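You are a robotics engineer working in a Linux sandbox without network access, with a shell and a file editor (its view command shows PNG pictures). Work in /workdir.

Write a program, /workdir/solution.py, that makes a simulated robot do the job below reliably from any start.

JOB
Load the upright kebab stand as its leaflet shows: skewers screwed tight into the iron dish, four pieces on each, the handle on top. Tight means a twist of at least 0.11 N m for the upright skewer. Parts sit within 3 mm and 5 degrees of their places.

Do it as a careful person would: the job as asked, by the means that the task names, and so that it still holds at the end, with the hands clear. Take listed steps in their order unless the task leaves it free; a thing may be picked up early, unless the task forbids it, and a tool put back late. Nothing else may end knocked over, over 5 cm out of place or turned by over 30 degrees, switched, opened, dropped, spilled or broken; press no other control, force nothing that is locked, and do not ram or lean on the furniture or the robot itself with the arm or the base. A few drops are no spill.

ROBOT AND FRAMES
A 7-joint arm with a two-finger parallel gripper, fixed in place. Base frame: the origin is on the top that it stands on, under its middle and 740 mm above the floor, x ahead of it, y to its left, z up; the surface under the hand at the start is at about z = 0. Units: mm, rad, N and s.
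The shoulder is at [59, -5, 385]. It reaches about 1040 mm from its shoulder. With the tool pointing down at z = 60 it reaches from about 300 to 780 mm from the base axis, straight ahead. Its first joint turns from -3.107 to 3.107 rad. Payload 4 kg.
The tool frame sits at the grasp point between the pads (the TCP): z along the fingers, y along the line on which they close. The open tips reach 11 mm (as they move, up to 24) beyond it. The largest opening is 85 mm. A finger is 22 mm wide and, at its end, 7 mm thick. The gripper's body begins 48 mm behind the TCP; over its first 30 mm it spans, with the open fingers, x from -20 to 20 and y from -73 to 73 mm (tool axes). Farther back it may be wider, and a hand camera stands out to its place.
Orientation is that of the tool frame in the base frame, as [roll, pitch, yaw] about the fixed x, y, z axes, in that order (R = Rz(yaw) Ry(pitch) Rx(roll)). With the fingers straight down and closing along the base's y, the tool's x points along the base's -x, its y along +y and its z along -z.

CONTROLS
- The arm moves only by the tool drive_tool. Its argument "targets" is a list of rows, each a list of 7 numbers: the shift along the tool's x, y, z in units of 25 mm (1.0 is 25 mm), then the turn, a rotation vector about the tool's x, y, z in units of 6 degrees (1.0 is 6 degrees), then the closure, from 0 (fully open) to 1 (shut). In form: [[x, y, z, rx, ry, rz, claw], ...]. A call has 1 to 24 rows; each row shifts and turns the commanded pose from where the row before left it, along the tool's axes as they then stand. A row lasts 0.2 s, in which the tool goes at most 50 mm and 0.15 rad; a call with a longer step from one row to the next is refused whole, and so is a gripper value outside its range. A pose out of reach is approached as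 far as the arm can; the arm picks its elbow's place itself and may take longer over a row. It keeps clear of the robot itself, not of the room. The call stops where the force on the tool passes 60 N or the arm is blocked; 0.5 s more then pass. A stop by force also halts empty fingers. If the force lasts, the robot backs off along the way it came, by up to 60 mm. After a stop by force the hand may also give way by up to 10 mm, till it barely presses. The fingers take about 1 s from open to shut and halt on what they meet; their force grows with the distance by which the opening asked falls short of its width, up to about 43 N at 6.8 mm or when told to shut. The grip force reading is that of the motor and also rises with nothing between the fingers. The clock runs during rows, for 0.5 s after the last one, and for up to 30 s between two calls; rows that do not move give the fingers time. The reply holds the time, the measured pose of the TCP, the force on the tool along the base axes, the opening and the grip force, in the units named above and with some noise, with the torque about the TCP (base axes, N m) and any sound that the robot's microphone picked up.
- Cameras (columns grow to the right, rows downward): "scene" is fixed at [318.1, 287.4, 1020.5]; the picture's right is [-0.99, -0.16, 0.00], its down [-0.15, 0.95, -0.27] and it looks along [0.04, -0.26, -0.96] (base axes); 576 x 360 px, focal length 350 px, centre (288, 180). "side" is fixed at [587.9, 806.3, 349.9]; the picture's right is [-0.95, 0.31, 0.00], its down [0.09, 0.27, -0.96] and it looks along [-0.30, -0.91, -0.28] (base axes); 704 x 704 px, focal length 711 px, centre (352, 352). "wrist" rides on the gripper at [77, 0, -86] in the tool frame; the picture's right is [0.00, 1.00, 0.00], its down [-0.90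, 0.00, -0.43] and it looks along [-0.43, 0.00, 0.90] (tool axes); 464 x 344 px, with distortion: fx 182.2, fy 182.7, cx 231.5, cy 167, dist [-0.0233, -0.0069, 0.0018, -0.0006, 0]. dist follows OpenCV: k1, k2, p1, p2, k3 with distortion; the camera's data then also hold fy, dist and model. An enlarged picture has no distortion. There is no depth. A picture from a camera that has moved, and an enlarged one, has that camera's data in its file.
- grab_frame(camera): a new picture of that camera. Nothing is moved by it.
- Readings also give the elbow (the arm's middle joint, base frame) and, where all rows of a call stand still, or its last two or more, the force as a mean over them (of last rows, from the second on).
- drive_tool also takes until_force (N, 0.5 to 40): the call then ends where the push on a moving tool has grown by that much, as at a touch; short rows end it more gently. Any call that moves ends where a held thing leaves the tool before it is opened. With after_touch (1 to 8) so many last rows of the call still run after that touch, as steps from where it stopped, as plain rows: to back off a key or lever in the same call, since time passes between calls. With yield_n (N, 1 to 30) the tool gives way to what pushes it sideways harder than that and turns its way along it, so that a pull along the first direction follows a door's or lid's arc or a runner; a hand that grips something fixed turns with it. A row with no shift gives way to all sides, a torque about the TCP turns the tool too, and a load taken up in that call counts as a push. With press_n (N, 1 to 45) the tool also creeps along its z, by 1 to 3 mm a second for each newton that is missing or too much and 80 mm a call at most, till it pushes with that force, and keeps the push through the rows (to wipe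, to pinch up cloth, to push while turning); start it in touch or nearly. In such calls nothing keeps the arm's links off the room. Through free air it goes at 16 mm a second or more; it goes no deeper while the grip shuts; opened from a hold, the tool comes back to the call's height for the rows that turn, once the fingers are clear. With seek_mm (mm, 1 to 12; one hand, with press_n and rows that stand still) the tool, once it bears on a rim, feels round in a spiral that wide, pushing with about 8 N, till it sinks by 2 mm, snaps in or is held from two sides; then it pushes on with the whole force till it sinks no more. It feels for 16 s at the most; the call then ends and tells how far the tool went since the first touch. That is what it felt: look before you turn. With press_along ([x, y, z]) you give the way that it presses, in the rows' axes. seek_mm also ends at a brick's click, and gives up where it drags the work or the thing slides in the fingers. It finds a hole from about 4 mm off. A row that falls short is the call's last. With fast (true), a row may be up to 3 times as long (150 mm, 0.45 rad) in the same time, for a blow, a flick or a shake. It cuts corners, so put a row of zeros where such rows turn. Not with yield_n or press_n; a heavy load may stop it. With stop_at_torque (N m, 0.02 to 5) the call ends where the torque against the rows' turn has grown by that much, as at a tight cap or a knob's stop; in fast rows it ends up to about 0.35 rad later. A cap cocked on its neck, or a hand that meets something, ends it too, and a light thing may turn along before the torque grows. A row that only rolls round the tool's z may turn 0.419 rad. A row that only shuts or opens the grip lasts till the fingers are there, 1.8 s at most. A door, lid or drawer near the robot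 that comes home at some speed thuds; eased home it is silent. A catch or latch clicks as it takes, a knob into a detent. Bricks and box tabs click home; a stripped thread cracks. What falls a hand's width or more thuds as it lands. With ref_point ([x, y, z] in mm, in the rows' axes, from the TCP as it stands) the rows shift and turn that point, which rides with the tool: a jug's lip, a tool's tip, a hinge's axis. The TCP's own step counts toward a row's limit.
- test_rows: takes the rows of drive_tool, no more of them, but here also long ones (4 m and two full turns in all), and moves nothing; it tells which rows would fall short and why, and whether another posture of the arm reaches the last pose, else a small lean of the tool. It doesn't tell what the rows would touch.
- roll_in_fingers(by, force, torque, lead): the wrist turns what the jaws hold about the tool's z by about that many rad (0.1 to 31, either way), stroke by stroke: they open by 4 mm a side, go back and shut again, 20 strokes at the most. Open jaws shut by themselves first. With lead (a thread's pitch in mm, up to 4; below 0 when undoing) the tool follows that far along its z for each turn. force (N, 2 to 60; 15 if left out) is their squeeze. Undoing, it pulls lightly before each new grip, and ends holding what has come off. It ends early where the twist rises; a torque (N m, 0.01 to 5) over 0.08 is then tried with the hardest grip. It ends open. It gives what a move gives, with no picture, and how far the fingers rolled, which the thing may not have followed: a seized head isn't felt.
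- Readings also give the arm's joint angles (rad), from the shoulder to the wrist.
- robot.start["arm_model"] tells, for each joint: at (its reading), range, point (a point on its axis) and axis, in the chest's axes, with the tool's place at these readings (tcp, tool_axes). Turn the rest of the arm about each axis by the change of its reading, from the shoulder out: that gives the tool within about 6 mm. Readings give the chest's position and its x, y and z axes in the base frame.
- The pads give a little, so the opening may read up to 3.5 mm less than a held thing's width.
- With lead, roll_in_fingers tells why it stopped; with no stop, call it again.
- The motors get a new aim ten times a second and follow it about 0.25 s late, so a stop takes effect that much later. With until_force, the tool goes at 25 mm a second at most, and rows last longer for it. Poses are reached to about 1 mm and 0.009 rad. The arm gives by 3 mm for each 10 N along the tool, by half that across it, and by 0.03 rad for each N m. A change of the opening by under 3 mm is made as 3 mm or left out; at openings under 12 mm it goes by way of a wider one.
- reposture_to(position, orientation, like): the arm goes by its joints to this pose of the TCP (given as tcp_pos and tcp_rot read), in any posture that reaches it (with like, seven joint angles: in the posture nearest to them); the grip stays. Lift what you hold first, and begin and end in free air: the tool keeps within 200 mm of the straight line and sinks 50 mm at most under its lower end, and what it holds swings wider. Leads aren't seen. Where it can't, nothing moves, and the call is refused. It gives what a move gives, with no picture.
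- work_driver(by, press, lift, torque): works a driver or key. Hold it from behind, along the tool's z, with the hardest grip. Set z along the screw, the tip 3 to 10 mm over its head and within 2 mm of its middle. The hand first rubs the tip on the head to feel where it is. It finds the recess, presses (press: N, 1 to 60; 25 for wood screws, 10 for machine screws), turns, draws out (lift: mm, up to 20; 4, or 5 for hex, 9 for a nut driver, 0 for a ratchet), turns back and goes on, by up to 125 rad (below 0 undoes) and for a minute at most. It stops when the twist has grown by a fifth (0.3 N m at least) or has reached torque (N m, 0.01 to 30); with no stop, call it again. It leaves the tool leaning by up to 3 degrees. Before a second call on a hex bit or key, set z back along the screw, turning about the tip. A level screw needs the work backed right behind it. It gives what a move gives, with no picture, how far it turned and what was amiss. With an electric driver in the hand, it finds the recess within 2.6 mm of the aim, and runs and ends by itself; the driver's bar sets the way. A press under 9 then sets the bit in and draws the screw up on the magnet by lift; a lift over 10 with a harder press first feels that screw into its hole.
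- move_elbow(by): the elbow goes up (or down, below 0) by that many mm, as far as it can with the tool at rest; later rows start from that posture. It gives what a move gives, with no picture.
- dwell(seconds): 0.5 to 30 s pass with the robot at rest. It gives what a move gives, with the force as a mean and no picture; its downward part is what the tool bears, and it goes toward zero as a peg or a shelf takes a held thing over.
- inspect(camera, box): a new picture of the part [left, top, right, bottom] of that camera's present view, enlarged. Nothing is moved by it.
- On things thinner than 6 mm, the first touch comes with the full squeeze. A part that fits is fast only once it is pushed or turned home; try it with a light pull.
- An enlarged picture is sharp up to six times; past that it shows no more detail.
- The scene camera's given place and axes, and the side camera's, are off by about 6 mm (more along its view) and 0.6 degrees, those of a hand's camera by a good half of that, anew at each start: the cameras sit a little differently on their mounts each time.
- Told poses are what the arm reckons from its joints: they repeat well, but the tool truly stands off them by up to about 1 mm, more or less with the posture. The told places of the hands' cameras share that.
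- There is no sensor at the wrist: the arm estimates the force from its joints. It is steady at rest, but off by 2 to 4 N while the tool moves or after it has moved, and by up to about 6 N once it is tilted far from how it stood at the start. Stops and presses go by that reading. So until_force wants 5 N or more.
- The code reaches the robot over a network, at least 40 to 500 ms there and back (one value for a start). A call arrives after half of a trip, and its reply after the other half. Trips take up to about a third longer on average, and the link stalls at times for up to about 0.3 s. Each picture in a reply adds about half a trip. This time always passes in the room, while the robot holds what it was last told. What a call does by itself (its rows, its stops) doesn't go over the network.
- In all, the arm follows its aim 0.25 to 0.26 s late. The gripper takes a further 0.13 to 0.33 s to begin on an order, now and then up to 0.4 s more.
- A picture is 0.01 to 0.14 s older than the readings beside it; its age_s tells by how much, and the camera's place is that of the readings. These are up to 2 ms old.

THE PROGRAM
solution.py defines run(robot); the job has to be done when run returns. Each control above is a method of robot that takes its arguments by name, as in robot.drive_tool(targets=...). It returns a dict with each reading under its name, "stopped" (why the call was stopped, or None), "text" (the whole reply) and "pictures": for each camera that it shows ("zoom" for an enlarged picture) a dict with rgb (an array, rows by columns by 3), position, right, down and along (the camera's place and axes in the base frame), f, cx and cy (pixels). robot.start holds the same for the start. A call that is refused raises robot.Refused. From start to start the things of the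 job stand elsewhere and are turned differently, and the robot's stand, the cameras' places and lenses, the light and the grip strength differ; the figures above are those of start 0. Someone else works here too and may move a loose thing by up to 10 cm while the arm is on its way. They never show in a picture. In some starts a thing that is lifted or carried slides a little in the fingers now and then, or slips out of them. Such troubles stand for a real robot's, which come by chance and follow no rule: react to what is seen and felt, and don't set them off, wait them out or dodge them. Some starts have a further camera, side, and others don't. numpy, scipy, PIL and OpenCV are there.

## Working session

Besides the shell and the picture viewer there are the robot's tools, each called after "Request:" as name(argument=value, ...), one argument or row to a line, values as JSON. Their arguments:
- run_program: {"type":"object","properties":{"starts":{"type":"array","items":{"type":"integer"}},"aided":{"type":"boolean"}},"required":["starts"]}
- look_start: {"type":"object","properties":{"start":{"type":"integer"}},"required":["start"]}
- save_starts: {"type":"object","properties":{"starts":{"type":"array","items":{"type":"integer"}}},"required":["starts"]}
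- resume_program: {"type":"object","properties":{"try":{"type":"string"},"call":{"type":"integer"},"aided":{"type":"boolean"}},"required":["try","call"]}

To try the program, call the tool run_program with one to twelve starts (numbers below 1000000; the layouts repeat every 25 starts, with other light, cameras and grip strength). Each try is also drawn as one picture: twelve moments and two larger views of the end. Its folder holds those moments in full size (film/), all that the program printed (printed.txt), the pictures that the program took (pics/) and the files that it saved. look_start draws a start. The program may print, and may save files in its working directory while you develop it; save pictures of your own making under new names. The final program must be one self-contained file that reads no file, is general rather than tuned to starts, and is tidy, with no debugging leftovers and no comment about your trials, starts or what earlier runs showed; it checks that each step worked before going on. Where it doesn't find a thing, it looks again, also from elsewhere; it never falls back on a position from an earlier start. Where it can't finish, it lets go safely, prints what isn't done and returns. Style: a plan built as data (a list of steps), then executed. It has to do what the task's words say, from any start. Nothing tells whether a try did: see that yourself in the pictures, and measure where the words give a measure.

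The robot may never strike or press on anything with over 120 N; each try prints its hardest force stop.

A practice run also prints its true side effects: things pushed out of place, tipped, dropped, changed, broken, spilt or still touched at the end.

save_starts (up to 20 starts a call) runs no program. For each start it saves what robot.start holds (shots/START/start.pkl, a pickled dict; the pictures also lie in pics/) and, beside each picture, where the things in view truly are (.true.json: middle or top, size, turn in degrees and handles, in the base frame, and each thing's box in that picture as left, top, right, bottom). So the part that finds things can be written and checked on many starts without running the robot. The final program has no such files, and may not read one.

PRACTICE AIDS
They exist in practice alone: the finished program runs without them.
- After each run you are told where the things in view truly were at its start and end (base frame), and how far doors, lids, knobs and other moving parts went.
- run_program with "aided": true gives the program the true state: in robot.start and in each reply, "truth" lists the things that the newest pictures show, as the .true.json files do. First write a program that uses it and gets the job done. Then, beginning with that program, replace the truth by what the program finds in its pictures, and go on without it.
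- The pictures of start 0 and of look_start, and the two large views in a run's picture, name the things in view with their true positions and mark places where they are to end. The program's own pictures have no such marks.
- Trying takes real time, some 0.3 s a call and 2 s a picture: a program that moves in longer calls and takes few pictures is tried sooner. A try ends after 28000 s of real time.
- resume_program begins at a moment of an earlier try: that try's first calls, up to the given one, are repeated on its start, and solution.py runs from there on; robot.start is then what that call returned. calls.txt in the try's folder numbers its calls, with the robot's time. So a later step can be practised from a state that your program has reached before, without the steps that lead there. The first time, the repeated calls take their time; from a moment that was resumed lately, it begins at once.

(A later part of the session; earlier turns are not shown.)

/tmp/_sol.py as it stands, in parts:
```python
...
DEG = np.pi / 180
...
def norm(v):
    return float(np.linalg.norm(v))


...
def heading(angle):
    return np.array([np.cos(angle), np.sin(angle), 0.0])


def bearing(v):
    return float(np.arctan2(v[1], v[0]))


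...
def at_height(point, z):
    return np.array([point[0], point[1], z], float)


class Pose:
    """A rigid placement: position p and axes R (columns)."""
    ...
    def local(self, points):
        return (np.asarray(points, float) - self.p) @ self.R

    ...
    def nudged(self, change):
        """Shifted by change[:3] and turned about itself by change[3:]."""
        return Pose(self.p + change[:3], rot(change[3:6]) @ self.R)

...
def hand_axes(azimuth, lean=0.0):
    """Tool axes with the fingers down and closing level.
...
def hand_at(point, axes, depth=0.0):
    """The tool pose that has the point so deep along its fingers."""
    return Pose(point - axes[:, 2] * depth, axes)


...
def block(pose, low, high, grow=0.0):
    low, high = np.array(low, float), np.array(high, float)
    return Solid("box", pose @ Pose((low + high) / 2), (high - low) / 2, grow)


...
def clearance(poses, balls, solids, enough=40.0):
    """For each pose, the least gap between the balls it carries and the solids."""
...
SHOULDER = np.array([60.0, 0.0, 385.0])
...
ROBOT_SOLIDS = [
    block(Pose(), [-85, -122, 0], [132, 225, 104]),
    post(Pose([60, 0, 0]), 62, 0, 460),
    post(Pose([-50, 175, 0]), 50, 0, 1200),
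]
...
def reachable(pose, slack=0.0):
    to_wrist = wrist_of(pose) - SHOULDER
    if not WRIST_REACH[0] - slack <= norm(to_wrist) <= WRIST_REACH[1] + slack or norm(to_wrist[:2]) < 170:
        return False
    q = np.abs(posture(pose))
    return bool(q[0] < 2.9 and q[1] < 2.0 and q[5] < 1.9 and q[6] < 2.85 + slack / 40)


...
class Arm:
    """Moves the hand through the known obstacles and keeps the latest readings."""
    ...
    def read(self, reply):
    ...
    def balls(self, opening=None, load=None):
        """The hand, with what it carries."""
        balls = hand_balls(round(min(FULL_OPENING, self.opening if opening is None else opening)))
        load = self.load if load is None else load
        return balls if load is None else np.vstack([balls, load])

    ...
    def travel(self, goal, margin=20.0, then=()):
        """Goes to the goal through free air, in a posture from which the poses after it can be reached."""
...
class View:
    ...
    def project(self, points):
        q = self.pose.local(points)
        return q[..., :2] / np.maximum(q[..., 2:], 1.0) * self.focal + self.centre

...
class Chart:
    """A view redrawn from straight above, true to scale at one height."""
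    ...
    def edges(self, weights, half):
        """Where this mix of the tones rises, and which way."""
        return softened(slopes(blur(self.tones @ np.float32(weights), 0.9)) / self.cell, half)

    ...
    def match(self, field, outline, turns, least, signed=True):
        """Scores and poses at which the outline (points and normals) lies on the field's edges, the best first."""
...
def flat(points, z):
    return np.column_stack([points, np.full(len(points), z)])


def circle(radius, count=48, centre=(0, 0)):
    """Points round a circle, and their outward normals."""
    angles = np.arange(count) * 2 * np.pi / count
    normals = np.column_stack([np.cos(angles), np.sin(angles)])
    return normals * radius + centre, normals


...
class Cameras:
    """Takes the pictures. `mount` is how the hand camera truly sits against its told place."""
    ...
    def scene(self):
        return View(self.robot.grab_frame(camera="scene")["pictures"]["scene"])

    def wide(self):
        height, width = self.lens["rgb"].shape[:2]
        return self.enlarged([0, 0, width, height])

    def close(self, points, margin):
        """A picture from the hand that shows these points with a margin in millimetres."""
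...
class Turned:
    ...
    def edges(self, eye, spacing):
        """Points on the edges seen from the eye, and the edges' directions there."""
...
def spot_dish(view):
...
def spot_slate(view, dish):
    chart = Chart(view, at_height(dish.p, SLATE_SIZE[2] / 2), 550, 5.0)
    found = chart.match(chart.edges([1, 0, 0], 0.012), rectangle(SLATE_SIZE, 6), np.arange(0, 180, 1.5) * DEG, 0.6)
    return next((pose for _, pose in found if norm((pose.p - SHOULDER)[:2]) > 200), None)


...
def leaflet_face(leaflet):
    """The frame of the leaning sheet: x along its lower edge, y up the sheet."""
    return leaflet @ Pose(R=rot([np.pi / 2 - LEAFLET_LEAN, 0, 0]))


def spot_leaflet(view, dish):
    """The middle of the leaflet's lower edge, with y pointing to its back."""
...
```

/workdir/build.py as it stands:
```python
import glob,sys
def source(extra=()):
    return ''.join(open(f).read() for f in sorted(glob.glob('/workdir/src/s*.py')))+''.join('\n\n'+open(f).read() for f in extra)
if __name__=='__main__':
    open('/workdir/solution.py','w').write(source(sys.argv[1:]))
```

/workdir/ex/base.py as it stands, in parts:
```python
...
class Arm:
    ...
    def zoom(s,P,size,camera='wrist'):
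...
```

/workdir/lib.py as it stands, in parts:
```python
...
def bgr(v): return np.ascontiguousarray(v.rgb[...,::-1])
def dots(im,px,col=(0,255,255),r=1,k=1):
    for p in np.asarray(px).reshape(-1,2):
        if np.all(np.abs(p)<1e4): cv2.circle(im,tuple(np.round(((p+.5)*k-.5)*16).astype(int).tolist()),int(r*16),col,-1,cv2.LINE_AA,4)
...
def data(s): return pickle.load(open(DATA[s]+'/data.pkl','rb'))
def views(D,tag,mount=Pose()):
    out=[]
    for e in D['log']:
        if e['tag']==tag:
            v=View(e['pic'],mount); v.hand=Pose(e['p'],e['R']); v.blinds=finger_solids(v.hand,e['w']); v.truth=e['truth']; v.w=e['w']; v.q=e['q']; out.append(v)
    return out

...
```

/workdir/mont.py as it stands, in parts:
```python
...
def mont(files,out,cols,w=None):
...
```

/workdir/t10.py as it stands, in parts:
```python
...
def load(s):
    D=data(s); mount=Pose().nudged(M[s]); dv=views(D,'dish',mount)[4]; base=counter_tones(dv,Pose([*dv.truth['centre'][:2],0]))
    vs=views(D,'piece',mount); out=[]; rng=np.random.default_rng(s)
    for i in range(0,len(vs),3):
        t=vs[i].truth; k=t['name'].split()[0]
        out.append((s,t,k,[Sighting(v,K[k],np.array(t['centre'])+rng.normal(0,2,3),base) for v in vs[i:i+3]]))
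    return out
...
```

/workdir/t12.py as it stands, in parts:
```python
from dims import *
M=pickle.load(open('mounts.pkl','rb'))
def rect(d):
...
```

```bash
cd /workdir && cat > ex/l1.py <<'EOF'
def run(robot):
    solids=list(ROBOT_SOLIDS)+[block(Pose(),[-2000,-2000,-100],[2000,2000,150])]
    arm=Arm(robot,lambda:solids); cam=Cameras(robot,arm)
    arm.travel(Pose(at_height(SHOULDER,380)+heading(40*DEG)*400,hand_axes(40*DEG,-15*DEG)))
    v=cam.scene(); dish=spot_dish(v); le=spot_leaflet(v,dish); face=leaflet_face(le)
    solids+=[block(face,[-210,0,-150],[210,305,0],15),block(le,[-2000,185,0],[2000,400,2000],15)]
    a=bearing(le.R[:,1])
    for x in (-90,90):
        arm.travel(hand_at(face([x,130,0]),hand_axes(a+np.pi,35*DEG),190))
        for px,py in ([(-155,215),(-52,215),(-155,130),(-52,130),(0,45)] if x<0 else [(52,215),(155,215),(52,130),(155,130),(155,90)]):
            cam.close(face([px,py,0]),55)
EOF
python build.py ex/l1.py
```

```text
(no output)
```

Request:
run_program(
  starts=[0],
)

```text
start 0: the program crashed; ended at 8 s after 4 calls; force stops 0; side effects: none; picture: runs/015_start0/film.png
truly, at the start (base frame, mm): iron drip dish middle [342.0, -119.0, 14.0], turned -46.0 degrees; orange tikka cube middle [520.0, 161.0, 26.0], turned -168.0 degrees; orange tikka cube middle [490.0, 43.0, 26.0], turned -87.0 degrees; orange tikka cube middle [384.0, 185.0, 18.0], turned -115.0 degrees; onion chunk middle [462.0, 290.0, 9.0], turned -140.0 degrees; onion chunk middle [370.0, 53.0, 9.0], turned 140.0 degrees; onion chunk middle [570.0, -52.0, 15.0], turned -29.0 degrees; green tikka cube middle [618.0, 172.0, 16.0], turned 133.0 degrees; green tikka cube middle [653.0, 135.0, 14.0], turned -146.0 degrees; green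 tikka cube middle [314.0, 91.0, 14.0], turned -62.0 degrees; paneer cube middle [518.0, 262.0, 13.0], turned 170.0 degrees; paneer cube middle [654.0, -26.0, 10.0], turned -23.0 degrees; paneer cube middle [410.0, -18.0, 10.0], turned 52.0 degrees; three-armed handle middle [109.0, -331.0, 16.0], turned 135.0 degrees; upright skewer middle [140.0, -145.0, 80.0], turned -155.0 degrees; upright skewer middle [170.0, -208.0, 80.0], turned -155.0 degrees
truly, at the end (base frame, mm): iron drip dish middle [342.0, -119.0, 14.0], turned -46.0 degrees; orange tikka cube middle [520.0, 161.0, 26.0], turned -168.0 degrees; orange tikka cube middle [490.0, 43.0, 26.0], turned -87.0 degrees; orange tikka cube middle [384.0, 185.0, 18.0], turned -115.0 degrees; onion chunk middle [462.0, 290.0, 9.0], turned -140.0 degrees; onion chunk middle [370.0, 53.0, 9.0], turned 140.0 degrees; onion chunk middle [570.0, -52.0, 15.0], turned -29.0 degrees; green tikka cube middle [618.0, 172.0, 16.0], turned 133.0 degrees; green tikka cube middle [653.0, 135.0, 14.0], turned -146.0 degrees; green tikka cube middle [314.0, 91.0, 14.0], turned -62.0 degrees; paneer cube middle [518.0, 262.0, 13.0], turned 170.0 degrees; paneer cube middle [654.0, -26.0, 10.0], turned -23.0 degrees; paneer cube middle [410.0, -18.0, 10.0], turned 52.0 degrees; three-armed handle middle [109.0, -331.0, 16.0], turned 135.0 degrees; upright skewer middle [140.0, -145.0, 80.0], turned -155.0 degrees; upright skewer middle [170.0, -208.0, 80.0], turned -155.0 degrees
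Traceback (most recent call last):
  File "solution.py", line 1004, in run
    v=cam.scene(); dish=spot_dish(v); le=spot_leaflet(v,dish); face=leaflet_face(le)
                                         ~~~~~~~~~~~~^^^^^^^^
  File "solution.py", line 871, in spot_leaflet
    chart = Chart(view, at_height(dish.p, 0), 700, 5.0)
                                  ^^^^^^
AttributeError: 'NoneType' object has no attribute 'p'
```

```bash
cd /workdir && python - <<'EOF'
s=open('ex/l1.py').read()
s=s.replace("""    arm.travel(Pose(at_height(SHOULDER,380)+heading(40*DEG)*400,hand_axes(40*DEG,-15*DEG)))
    v=cam.scene(); dish=spot_dish(v); le=spot_leaflet(v,dish); face=leaflet_face(le)""","""    dish=Pose([342,-119,0])
    le=spot_leaflet(cam.scene(),dish)
    for b in (-30,-80,20):
        if le is None:
            arm.travel(Pose(at_height(SHOULDER,380)+heading(b*DEG)*400,hand_axes(b*DEG,-15*DEG)))
            le=spot_leaflet(cam.wide(),dish) or spot_leaflet(cam.scene(),dish)
    face=leaflet_face(le)""")
open('ex/l1.py','w').write(s)
EOF
python build.py ex/l1.py
```

```text
(no output)
```

Request:
run_program(
  starts=[0],
  aided=true,
)

```text
start 0: the program crashed; ended at 14 s after 9 calls; force stops 0; side effects: none; picture: runs/016_start0/film.png
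truly, at the start (base frame, mm): iron drip dish middle [342.0, -119.0, 14.0], turned -46.0 degrees; orange tikka cube middle [520.0, 161.0, 26.0], turned -168.0 degrees; orange tikka cube middle [490.0, 43.0, 26.0], turned -87.0 degrees; orange tikka cube middle [384.0, 185.0, 18.0], turned -115.0 degrees; onion chunk middle [462.0, 290.0, 9.0], turned -140.0 degrees; onion chunk middle [370.0, 53.0, 9.0], turned 140.0 degrees; onion chunk middle [570.0, -52.0, 15.0], turned -29.0 degrees; green tikka cube middle [618.0, 172.0, 16.0], turned 133.0 degrees; green tikka cube middle [653.0, 135.0, 14.0], turned -146.0 degrees; green tikka cube middle [314.0, 91.0, 14.0], turned -62.0 degrees; paneer cube middle [518.0, 262.0, 13.0], turned 170.0 degrees; paneer cube middle [654.0, -26.0, 10.0], turned -23.0 degrees; paneer cube middle [410.0, -18.0, 10.0], turned 52.0 degrees; three-armed handle middle [109.0, -331.0, 16.0], turned 135.0 degrees; upright skewer middle [140.0, -145.0, 80.0], turned -155.0 degrees; upright skewer middle [170.0, -208.0, 80.0], turned -155.0 degrees
truly, at the end (base frame, mm): iron drip dish middle [342.0, -119.0, 14.0], turned -46.0 degrees; orange tikka cube middle [520.0, 161.0, 26.0], turned -168.0 degrees; orange tikka cube middle [490.0, 43.0, 26.0], turned -87.0 degrees; orange tikka cube middle [384.0, 185.0, 18.0], turned -115.0 degrees; onion chunk middle [462.0, 290.0, 9.0], turned -140.0 degrees; onion chunk middle [370.0, 53.0, 9.0], turned 140.0 degrees; onion chunk middle [570.0, -52.0, 15.0], turned -29.0 degrees; green tikka cube middle [618.0, 172.0, 16.0], turned 133.0 degrees; green tikka cube middle [653.0, 135.0, 14.0], turned -146.0 degrees; green tikka cube middle [314.0, 91.0, 14.0], turned -62.0 degrees; paneer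 cube middle [518.0, 262.0, 13.0], turned 170.0 degrees; paneer cube middle [654.0, -26.0, 10.0], turned -23.0 degrees; paneer cube middle [410.0, -18.0, 10.0], turned 52.0 degrees; three-armed handle middle [109.0, -331.0, 16.0], turned 135.0 degrees; upright skewer middle [140.0, -145.0, 80.0], turned -155.0 degrees; upright skewer middle [170.0, -208.0, 80.0], turned -155.0 degrees
Traceback (most recent call last):
  File "solution.py", line 1013, in run
    arm.travel(hand_at(face([x,130,0]),hand_axes(a+np.pi,35*DEG),190))
    ~~~~~~~~~~^^^^^^^^^^^^^^^^^^^^^^^^^^^^^^^^^^^^^^^^^^^^^^^^^^^^^^^^
  File "solution.py", line 456, in travel
    path = self.route(goal, margin)
  File "solution.py", line 423, in route
    raise Trouble("no clear way for the hand")
<run_path>.Trouble: no clear way for the hand
```

```bash
cd /workdir && python - <<'EOF'
s=open('ex/l1.py').read()
s=s.replace("""        arm.travel(hand_at(face([x,130,0]),hand_axes(a+np.pi,35*DEG),190))
""","""        for lean,depth in itertools.product((35,25,15,5,-5),(130,160,190)):
            g=hand_at(face([x,130,0]),hand_axes(a+np.pi,lean*DEG),depth)
            if reachable(g) and clearance([g],arm.balls(),solids)[0]>10:
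                try: arm.travel(g); break
                except Trouble as e: print(e)
""")
open('ex/l1.py','w').write(s)
EOF
python build.py ex/l1.py
```

```text
(no output)
```

Request:
run_program(
  starts=[0],
  aided=true,
)

```text
start 0: the program ran to its end; ended at 14 s after 14 calls; force stops 0; side effects: none; picture: runs/017_start0/film.png
truly, at the start (base frame, mm): iron drip dish middle [342.0, -119.0, 14.0], turned -46.0 degrees; orange tikka cube middle [520.0, 161.0, 26.0], turned -168.0 degrees; orange tikka cube middle [490.0, 43.0, 26.0], turned -87.0 degrees; orange tikka cube middle [384.0, 185.0, 18.0], turned -115.0 degrees; onion chunk middle [462.0, 290.0, 9.0], turned -140.0 degrees; onion chunk middle [370.0, 53.0, 9.0], turned 140.0 degrees; onion chunk middle [570.0, -52.0, 15.0], turned -29.0 degrees; green tikka cube middle [618.0, 172.0, 16.0], turned 133.0 degrees; green tikka cube middle [653.0, 135.0, 14.0], turned -146.0 degrees; green tikka cube middle [314.0, 91.0, 14.0], turned -62.0 degrees; paneer cube middle [518.0, 262.0, 13.0], turned 170.0 degrees; paneer cube middle [654.0, -26.0, 10.0], turned -23.0 degrees; paneer cube middle [410.0, -18.0, 10.0], turned 52.0 degrees; three-armed handle middle [109.0, -331.0, 16.0], turned 135.0 degrees; upright skewer middle [140.0, -145.0, 80.0], turned -155.0 degrees; upright skewer middle [170.0, -208.0, 80.0], turned -155.0 degrees
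truly, at the end (base frame, mm): iron drip dish middle [342.0, -119.0, 14.0], turned -46.0 degrees; orange tikka cube middle [520.0, 161.0, 26.0], turned -168.0 degrees; orange tikka cube middle [490.0, 43.0, 26.0], turned -87.0 degrees; orange tikka cube middle [384.0, 185.0, 18.0], turned -115.0 degrees; onion chunk middle [462.0, 290.0, 9.0], turned -140.0 degrees; onion chunk middle [370.0, 53.0, 9.0], turned 140.0 degrees; onion chunk middle [570.0, -52.0, 15.0], turned -29.0 degrees; green tikka cube middle [618.0, 172.0, 16.0], turned 133.0 degrees; green tikka cube middle [653.0, 135.0, 14.0], turned -146.0 degrees; green tikka cube middle [314.0, 91.0, 14.0], turned -62.0 degrees; paneer cube middle [518.0, 262.0, 13.0], turned 170.0 degrees; paneer cube middle [654.0, -26.0, 10.0], turned -23.0 degrees; paneer cube middle [410.0, -18.0, 10.0], turned 52.0 degrees; three-armed handle middle [109.0, -331.0, 16.0], turned 135.0 degrees; upright skewer middle [140.0, -145.0, 80.0], turned -155.0 degrees; upright skewer middle [170.0, -208.0, 80.0], turned -155.0 degrees
```

```bash
cd /workdir && cat mont.py; python -c "
from lib import *
fs=sorted(glob.glob('runs/017_start0/pics/*zoom.png')); print(len(fs))
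mont([cv2.imread(f) for f in fs[-10:]],'v/a.png',4,480)"
```

```text
import sys,cv2,numpy as np
def mont(files,out,cols,w=None):
    ims=[cv2.imread(f) if isinstance(f,str) else f for f in files]
    if w: ims=[cv2.resize(i,(w,int(i.shape[0]*w/i.shape[1])),interpolation=cv2.INTER_AREA if w<i.shape[1] else cv2.INTER_CUBIC) for i in ims]
    H=max(i.shape[0] for i in ims);W=max(i.shape[1] for i in ims)
    rows=(len(ims)+cols-1)//cols
    o=np.zeros((rows*H,cols*W,3),np.uint8)
    for k,i in enumerate(ims):
        o[k//cols*H:k//cols*H+i.shape[0],k%cols*W:k%cols*W+i.shape[1]]=i
    cv2.imwrite(out,o)
if __name__=='__main__':
    mont(sys.argv[4:],sys.argv[1],int(sys.argv[2]),int(sys.argv[3]) or None)
10
```

View /workdir/v/a.png

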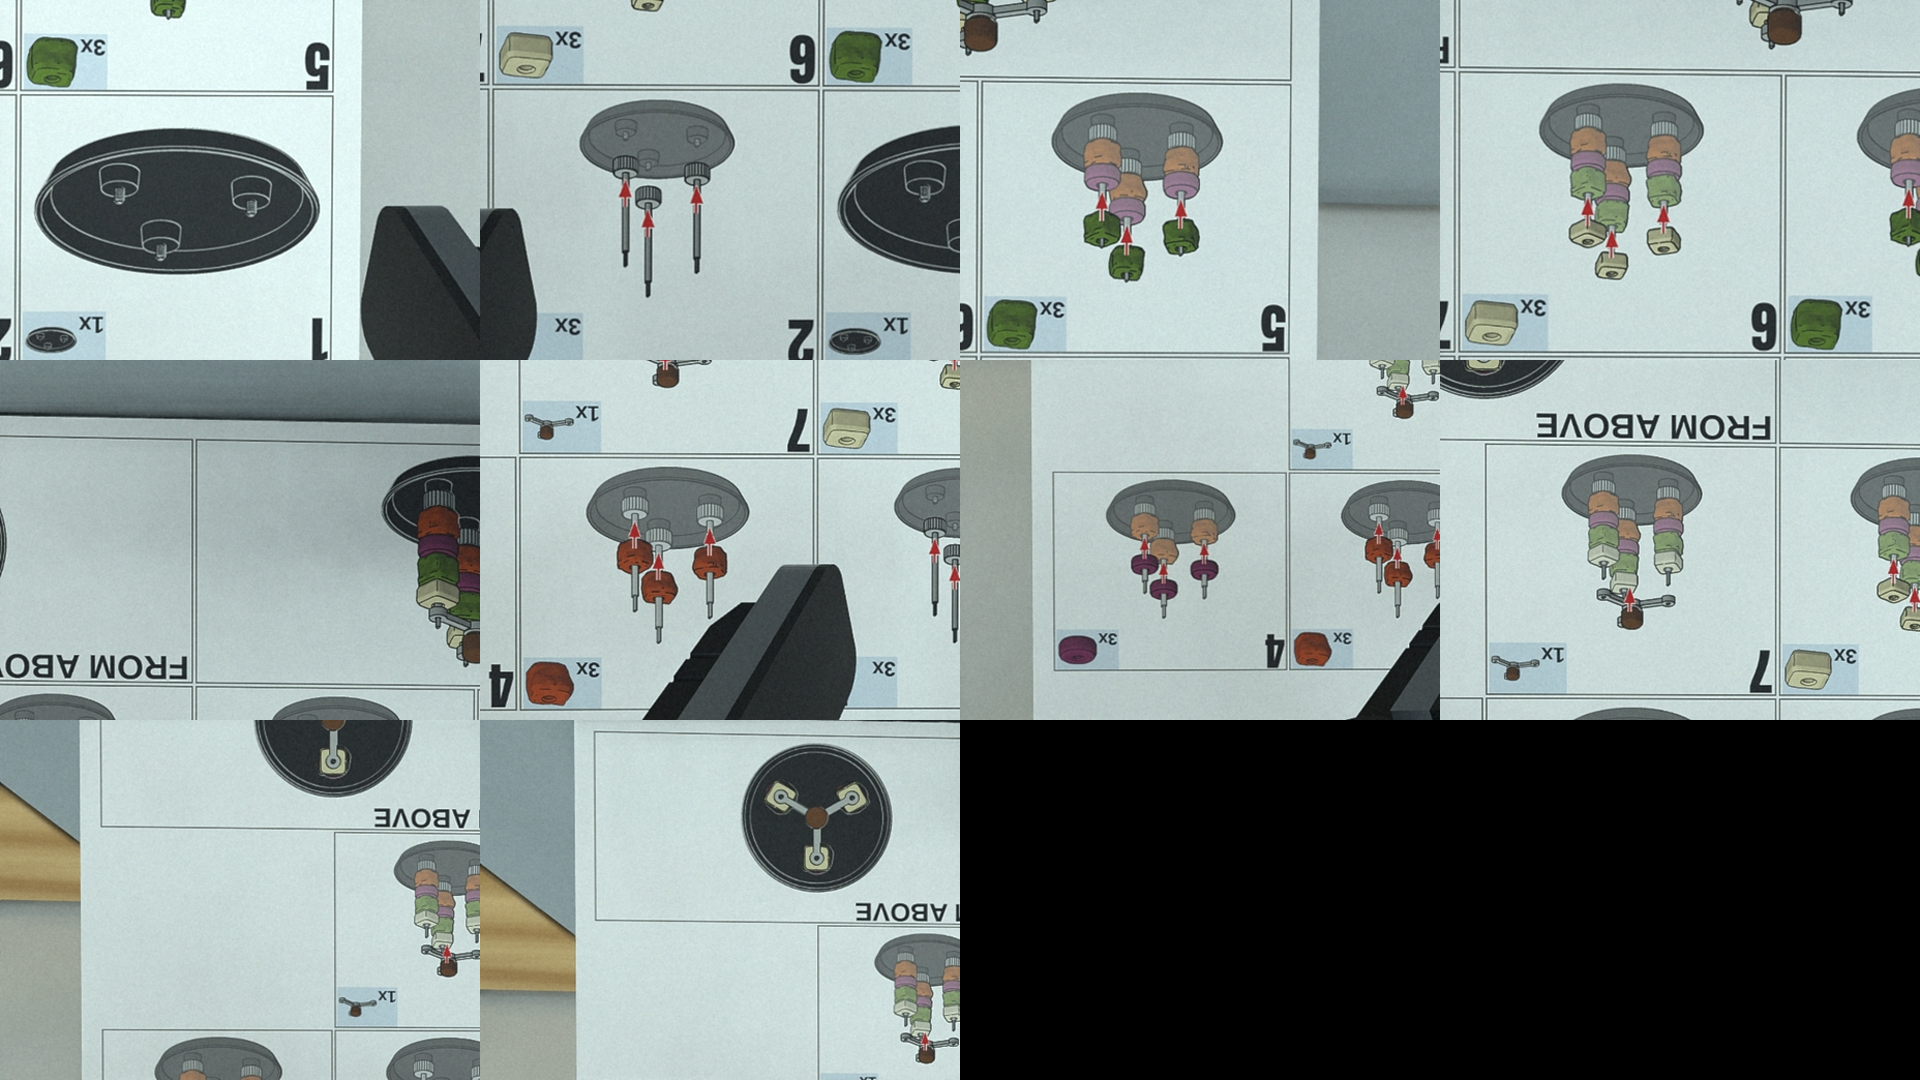

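```bash
cd /workdir && python -c "
from lib import *
fs=sorted(glob.glob('runs/017_start0/pics/*zoom.png'))
ims=[cv2.imread(f) for f in fs[-10:]]; print([i.shape for i in ims][:2])
k=ims[0].shape[1]/480
def crop(i,x0,y0,x1,y1,g=1):
    im=ims[i][int(y0*k):int(y1*k),int(x0*k):int(x1*k)][::-1,::-1]
    im=(255*(im/255.)**g).astype(np.uint8)
    return cv2.resize(im,(620,620),interpolation=cv2.INTER_CUBIC)
mont([crop(9,275,40,400,165,.6),crop(2,90,110,270,290,.7),crop(5,100,120,260,280,.7)],'v/a.png',3)"
```

```text
[(348, 464, 3), (348, 464, 3)]
```

View /workdir/v/a.png

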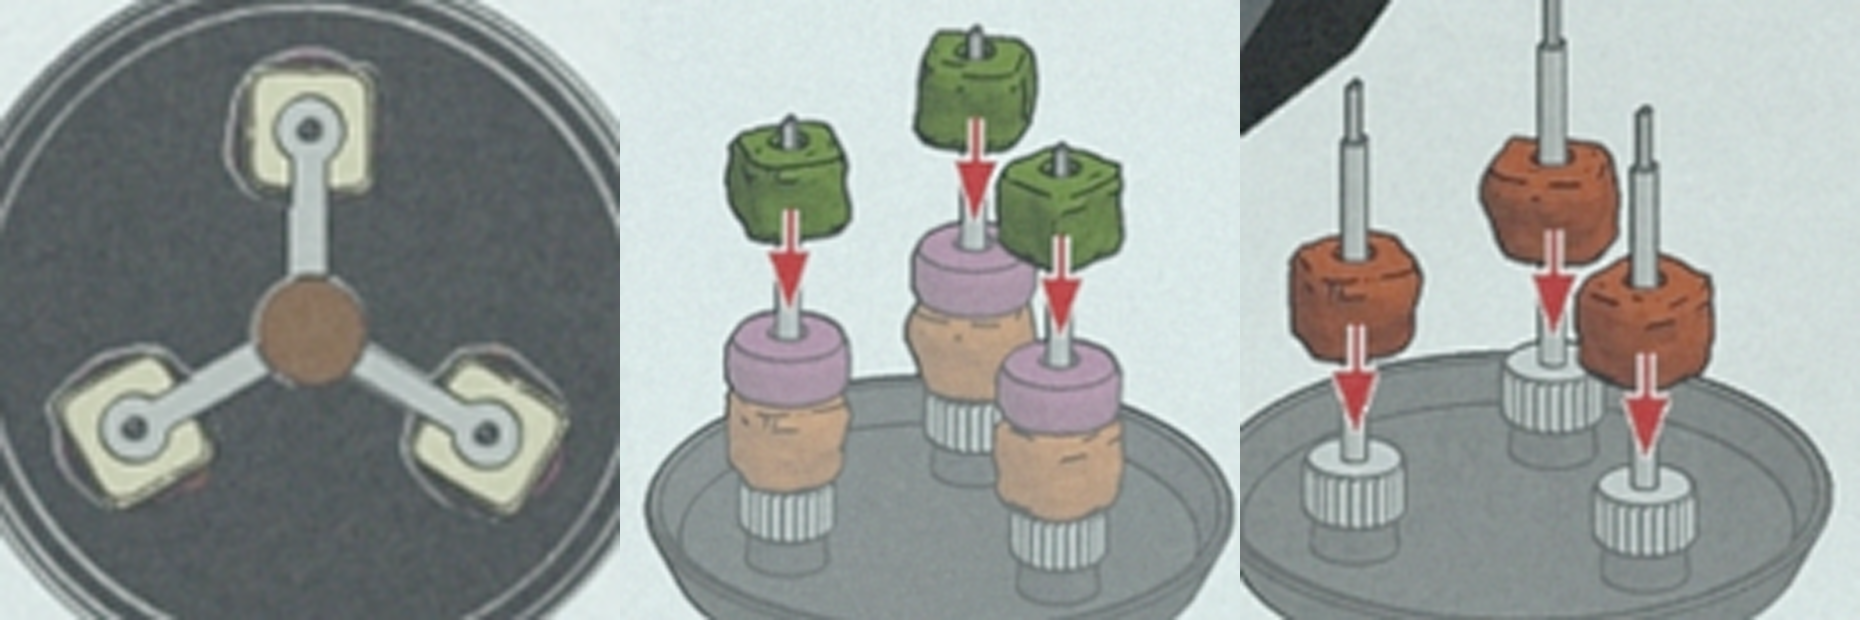

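```bash
cd /workdir && cat t11.py | head -30; python - <<'EOF'
from lib import *
M=pickle.load(open('mounts.pkl','rb'))
ims=[]
for s in (0,3,16,102):
    D=data(s); mount=Pose().nudged(M[s]); t=views(D,'dish')[0].truth; dish=Pose([*t['centre'][:2],0])
    sl=None
    for v in views(D,'scene')+views(D,'vantage',mount): sl=sl or spot_slate(v,dish)
    best=[]
    for i,v in enumerate(views(D,'vantage',mount)+views(D,'near',mount)):
        ch=Chart(v,at_height(sl.p,6),500,2.)
        e=ch.edges([1,0,0],.02)
        for r in range(112,134,2):
            f=[x for x in ch.match(e,circle(r,120),[0.],.3,False) if norm(x[1].p-sl.p)>200]; best+=[(round(a,2),r,i,sl.local(p.p)[:2].round(),p,v) for a,p in f[:1]]
    best.sort(key=lambda x:-x[0]); print(s,[b[:4] for b in best[:4]])
    a,r,i,_,p,v=best[0]; im=cv2.resize(bgr(v),None,fx=2,fy=2); dots(im,v.project(p(flat(circle(r,60)[0],6))),(0,0,255),1.5,2); ims.append(im)
mont(ims,'v/a.png',2,800)
EOF
```

```text
from t10 import *
A=[x for s in DATA for x in load(s)]; A=[a for a in A if all(x.area>300 for x in a[3])]
off={}
for s in DATA:
    off[s]=0
for k in K:
    kd=KINDS[k]; E=[]
    for s,t,kk,S in A:
        if kk!=k: continue
        P,mis,shown=piece_pose(kd,S); tilt=min(P.tilt,np.pi-P.tilt)/DEG
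        if t['tilt']>0: print('  ',s,t['tilt'],round(tilt,1),round(shown,2),end=';'); continue
        T=Pose(P.p,spin(t['yaw']*DEG)); top=t['foot_top_z'][1]
        hs=[]
        for x in S:
            c=x.view.project(at_height(P.p,top)); r=int(4*x.view.scale(P.p)); c=c.astype(int); w=x.dip[c[1]-r:c[1]+r+1,c[0]-r:c[0]+r+1]
            j,i=np.unravel_index(w.argmax(),w.shape); hs.append(x.view.onto(c+[i-r,j-r],top))
        hs=np.array(hs); h=hs.mean(0); inward=np.mean([(a-h)@unit(at_height(x.view.pose.p-h,0)) for a,x in zip(hs,S)])
        m=[Turned([(1,-1),(1,-.5)],[(4.6,0)])]; q,sup=fit(m,Pose(h),[x.view for x in S],spread(2,1.5,.01,.01),5)
        E.append([tilt,*T.local(h)[:2],inward,*T.local(q.p)[:2],q.p[2]-top,sup,P.p[2]-t['centre'][2],mis,shown])
    E=np.array(E); print('\n',k,'tilt hx hy inward ex ey ez sup dz mis shown\n  mean',E.mean(0),'\n  std',E.std(0),'\n  min',E.min(0),'\n  max',E.max(0))
0 [(0.66, 126, 0, array([  28., -277.])), (0.65, 122, 0, array([  29., -281.])), (0.63, 114, 0, array([  32., -289.])), (0.63, 124, 0, array([  27., -281.]))]
3 [(0.53, 120, 0, array([  25., -281.])), (0.53, 122, 0, array([  29., -279.])), (0.53, 124, 0, array([  31., -281.])), (0.52, 118, 0, array([  21., -282.]))]
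16 [(0.68, 126, 0, array([  41., -323.])), (0.66, 124, 0, array([  43., -321.])), (0.61, 128, 0, array([  41., -321.])), (0.61, 122, 2, array([  34., -306.]))]
102 [(0.4, 114, 1, array([ 319., -102.])), (0.38, 112, 1, array([ 323., -100.])), (0.37, 112, 2, array([ 313., -230.])), (0.37, 114, 2, array([ 317., -228.]))]
```

View /workdir/v/a.png

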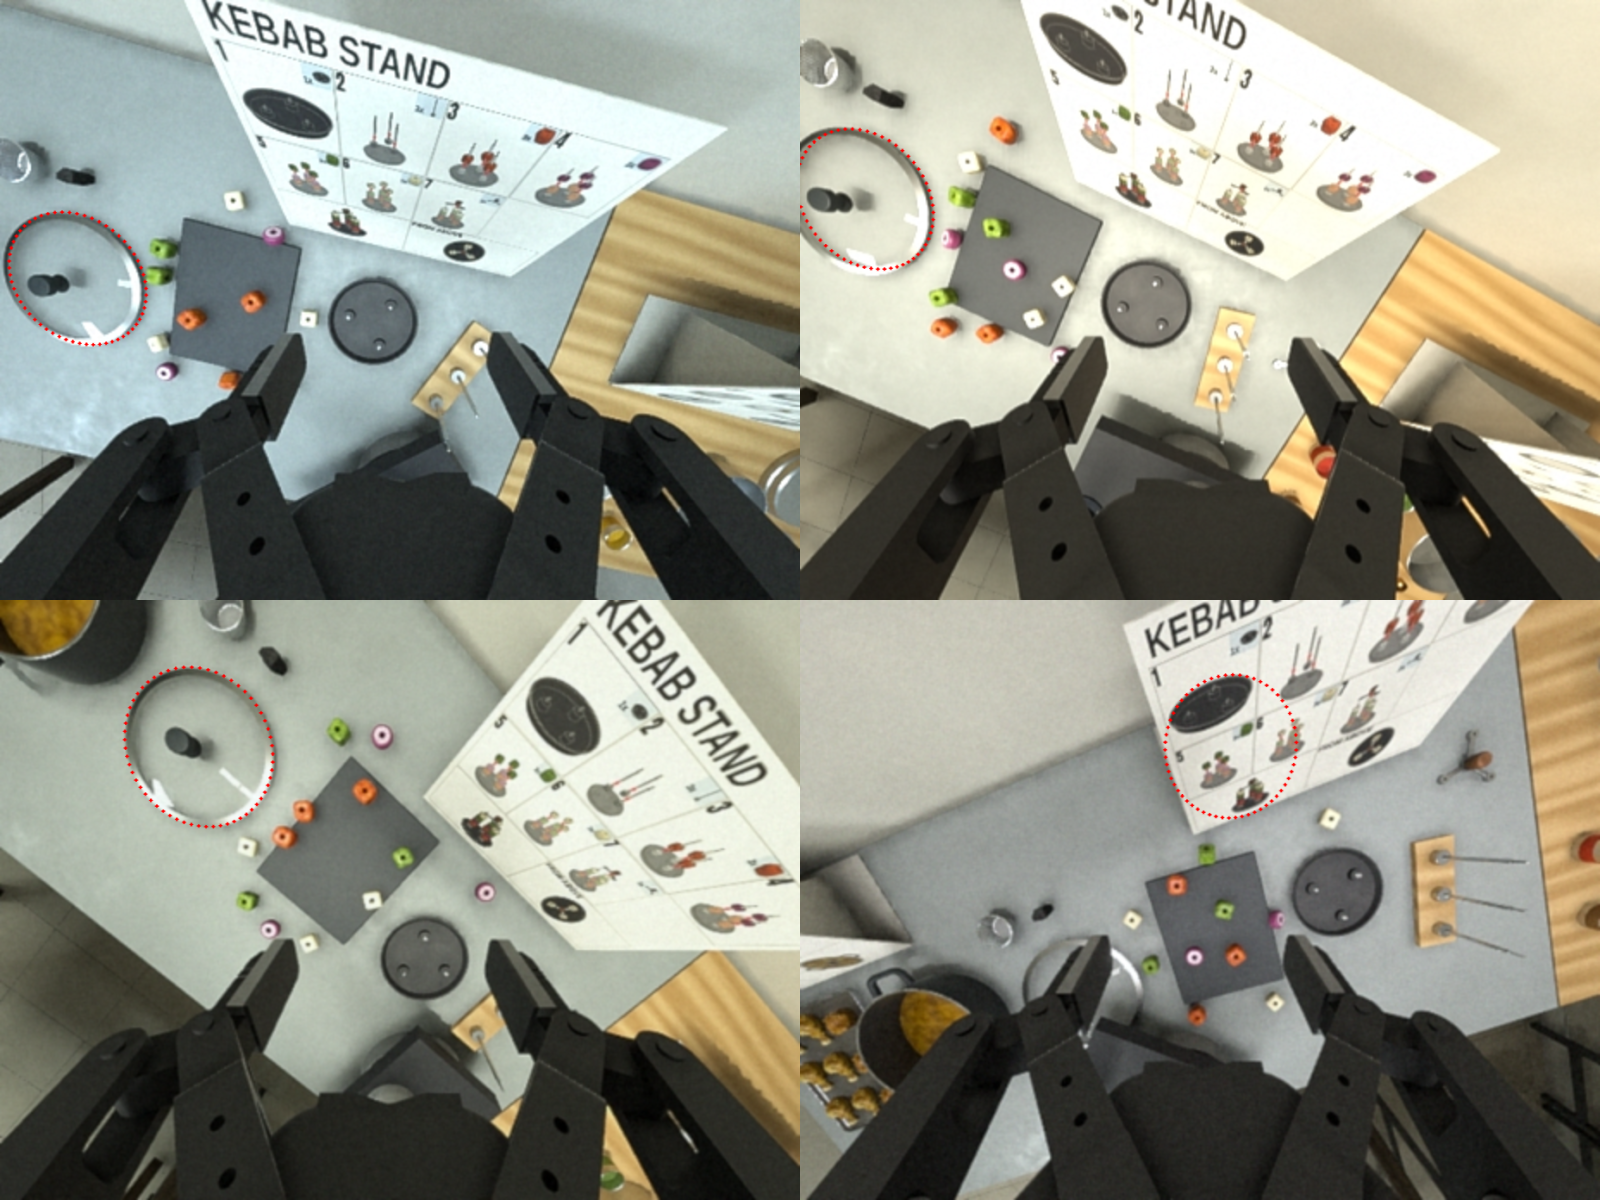

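```bash
cd /workdir && cat ex/e7.py; cut -c1-220 runs/010_start0/printed.txt | head -30; grep -n "base" t10.py | head -5; sed -n 1,12p runs/014_start1/calls.txt | cut -c1-200
```

```text
def run(robot):
    a=Arm(robot)
    def go(*x,**k): return a.go(*x,tag=None,**k)
    def tr():
        r=robot.grab_frame(camera='wrist')
        return [(t['centre'][2],t['yaw']) for t in r['truth'] if ('skewer' in t['name'] and t['centre'][0]>250) or 'dish' in t['name']]
    S=np.array([a.p[0],a.p[1],26.])
    a.grip(38,None); go(a.p+[0,0,120])
    az=np.radians(40); th=np.radians(-37)
    go(a.cp,down(az)); R=down(az,th); go(S+[0,0,170]-R[:,2]*13.5,R)
    go(S-R[:,2]*13.5,step=10,until_force=10,still=0)
    def Tz(): r=a.take(robot.dwell(seconds=.5)); return r['wrist_torque'][2]
    def turn(d,dz=0,**k):
        nonlocal az
        az+=np.radians(d); R=down(az,th); r=go(S-R[:,2]*13.5-[0,0,dz],R,**k)
        extra=[l for l in r['text'].split('\n') if 'sound' in l or 'hear' in l or 'stop' in l or 'crack' in l]
        if extra: print(extra)
        return r
    print(tr())
    a.grip(0,None); turn(15); turn(15); a.grip(38,None); print('undone',tr())
    for k in range(11):
        t0=Tz(); a.grip(0,None); t1=Tz(); r=turn(-5); t2=r['wrist_torque'][2]; t3=Tz(); a.grip(38,None); t4=a.last['wrist_torque'][2]
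        print(k,t0,t1,'turned',t2,t3,'open',t4,'diff',round(t2-t4,2),tr())
    turn(50)
    for k in range(3):
        a.grip(0,None); r=turn(0,dz=4*(k+1)); r=turn(-10,dz=4*(k+1)); t2=r['wrist_torque'][2]; F=r['contact_force']; a.grip(38,None); t4=a.last['wrist_torque'][2]
        print('pressed',F,'diff',round(t2-t4,2),tr()); turn(0)
[(14.0, -46.0), (84.0, -12.0)]
undone [(14.0, -46.0), (84.0, 18.0)]
0 0.12 0.13 turned 0.03 0.02 open 0.01 diff 0.02 [(14.0, -46.0), (84.0, 13.0)]
1 0.0 0.01 turned -0.08 -0.07 open -0.07 diff -0.01 [(14.0, -46.0), (84.0, 8.0)]
2 -0.05 -0.05 turned 0.11 0.11 open 0.11 diff 0.0 [(14.0, -46.0), (84.0, 3.0)]
3 0.12 0.13 turned 0.22 0.22 open 0.21 diff 0.01 [(14.0, -46.0), (84.0, -2.0)]
4 0.19 0.21 turned 0.18 0.16 open 0.14 diff 0.04 [(14.0, -46.0), (84.0, -7.0)]
5 0.13 0.16 turned 0.11 0.1 open 0.02 diff 0.09 [(14.0, -46.0), (84.0, -12.0)]
6 0.01 0.03 turned 0.12 0.1 open 0.03 diff 0.09 [(14.0, -46.0), (84.0, -17.0)]
7 0.04 0.04 turned 0.12 0.12 open -0.03 diff 0.15 [(14.0, -46.0), (84.0, -21.0)]
8 -0.04 -0.05 turned 0.34 0.32 open 0.15 diff 0.19 [(14.0, -46.0), (84.0, -26.0)]
9 0.12 0.13 turned 0.42 0.41 open 0.13 diff 0.29 [(14.0, -47.0), (84.0, -27.0)]
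10 0.12 0.2 turned 0.16 0.12 open -0.03 diff 0.19 [(14.0, -47.0), (84.0, -27.0)]
pressed [0.3, 0.3, 9.6] diff 0.22 [(14.0, -47.0), (84.0, -27.0)]
pressed [-2.1, 0.4, 19.1] diff 0.35 [(14.0, -47.0), (84.0, -27.0)]
pressed [-1.7, 1.4, 24.1] diff 0.43 [(14.0, -47.0), (84.0, -27.0)]
6:    D=data(s); mount=Pose().nudged(M[s]); dv=views(D,'dish',mount)[4]; base=counter_tones(dv,Pose([*dv.truth['centre'][:2],0]))
10:        out.append((s,t,k,[Sighting(v,K[k],np.array(t['centre'])+rng.normal(0,2,3),base) for v in vs[i:i+3]]))
1 0.1 s test_rows
2 5.5 s drive_tool
3 6.7 s drive_tool
4 6.8 s inspect
5 7.0 s grab_frame
6 8.9 s grab_frame
7 9.1 s test_rows
8 12.3 s drive_tool
9 12.4 s inspect
10 12.5 s grab_frame
11 12.7 s grab_frame
12 12.9 s test_rows
```

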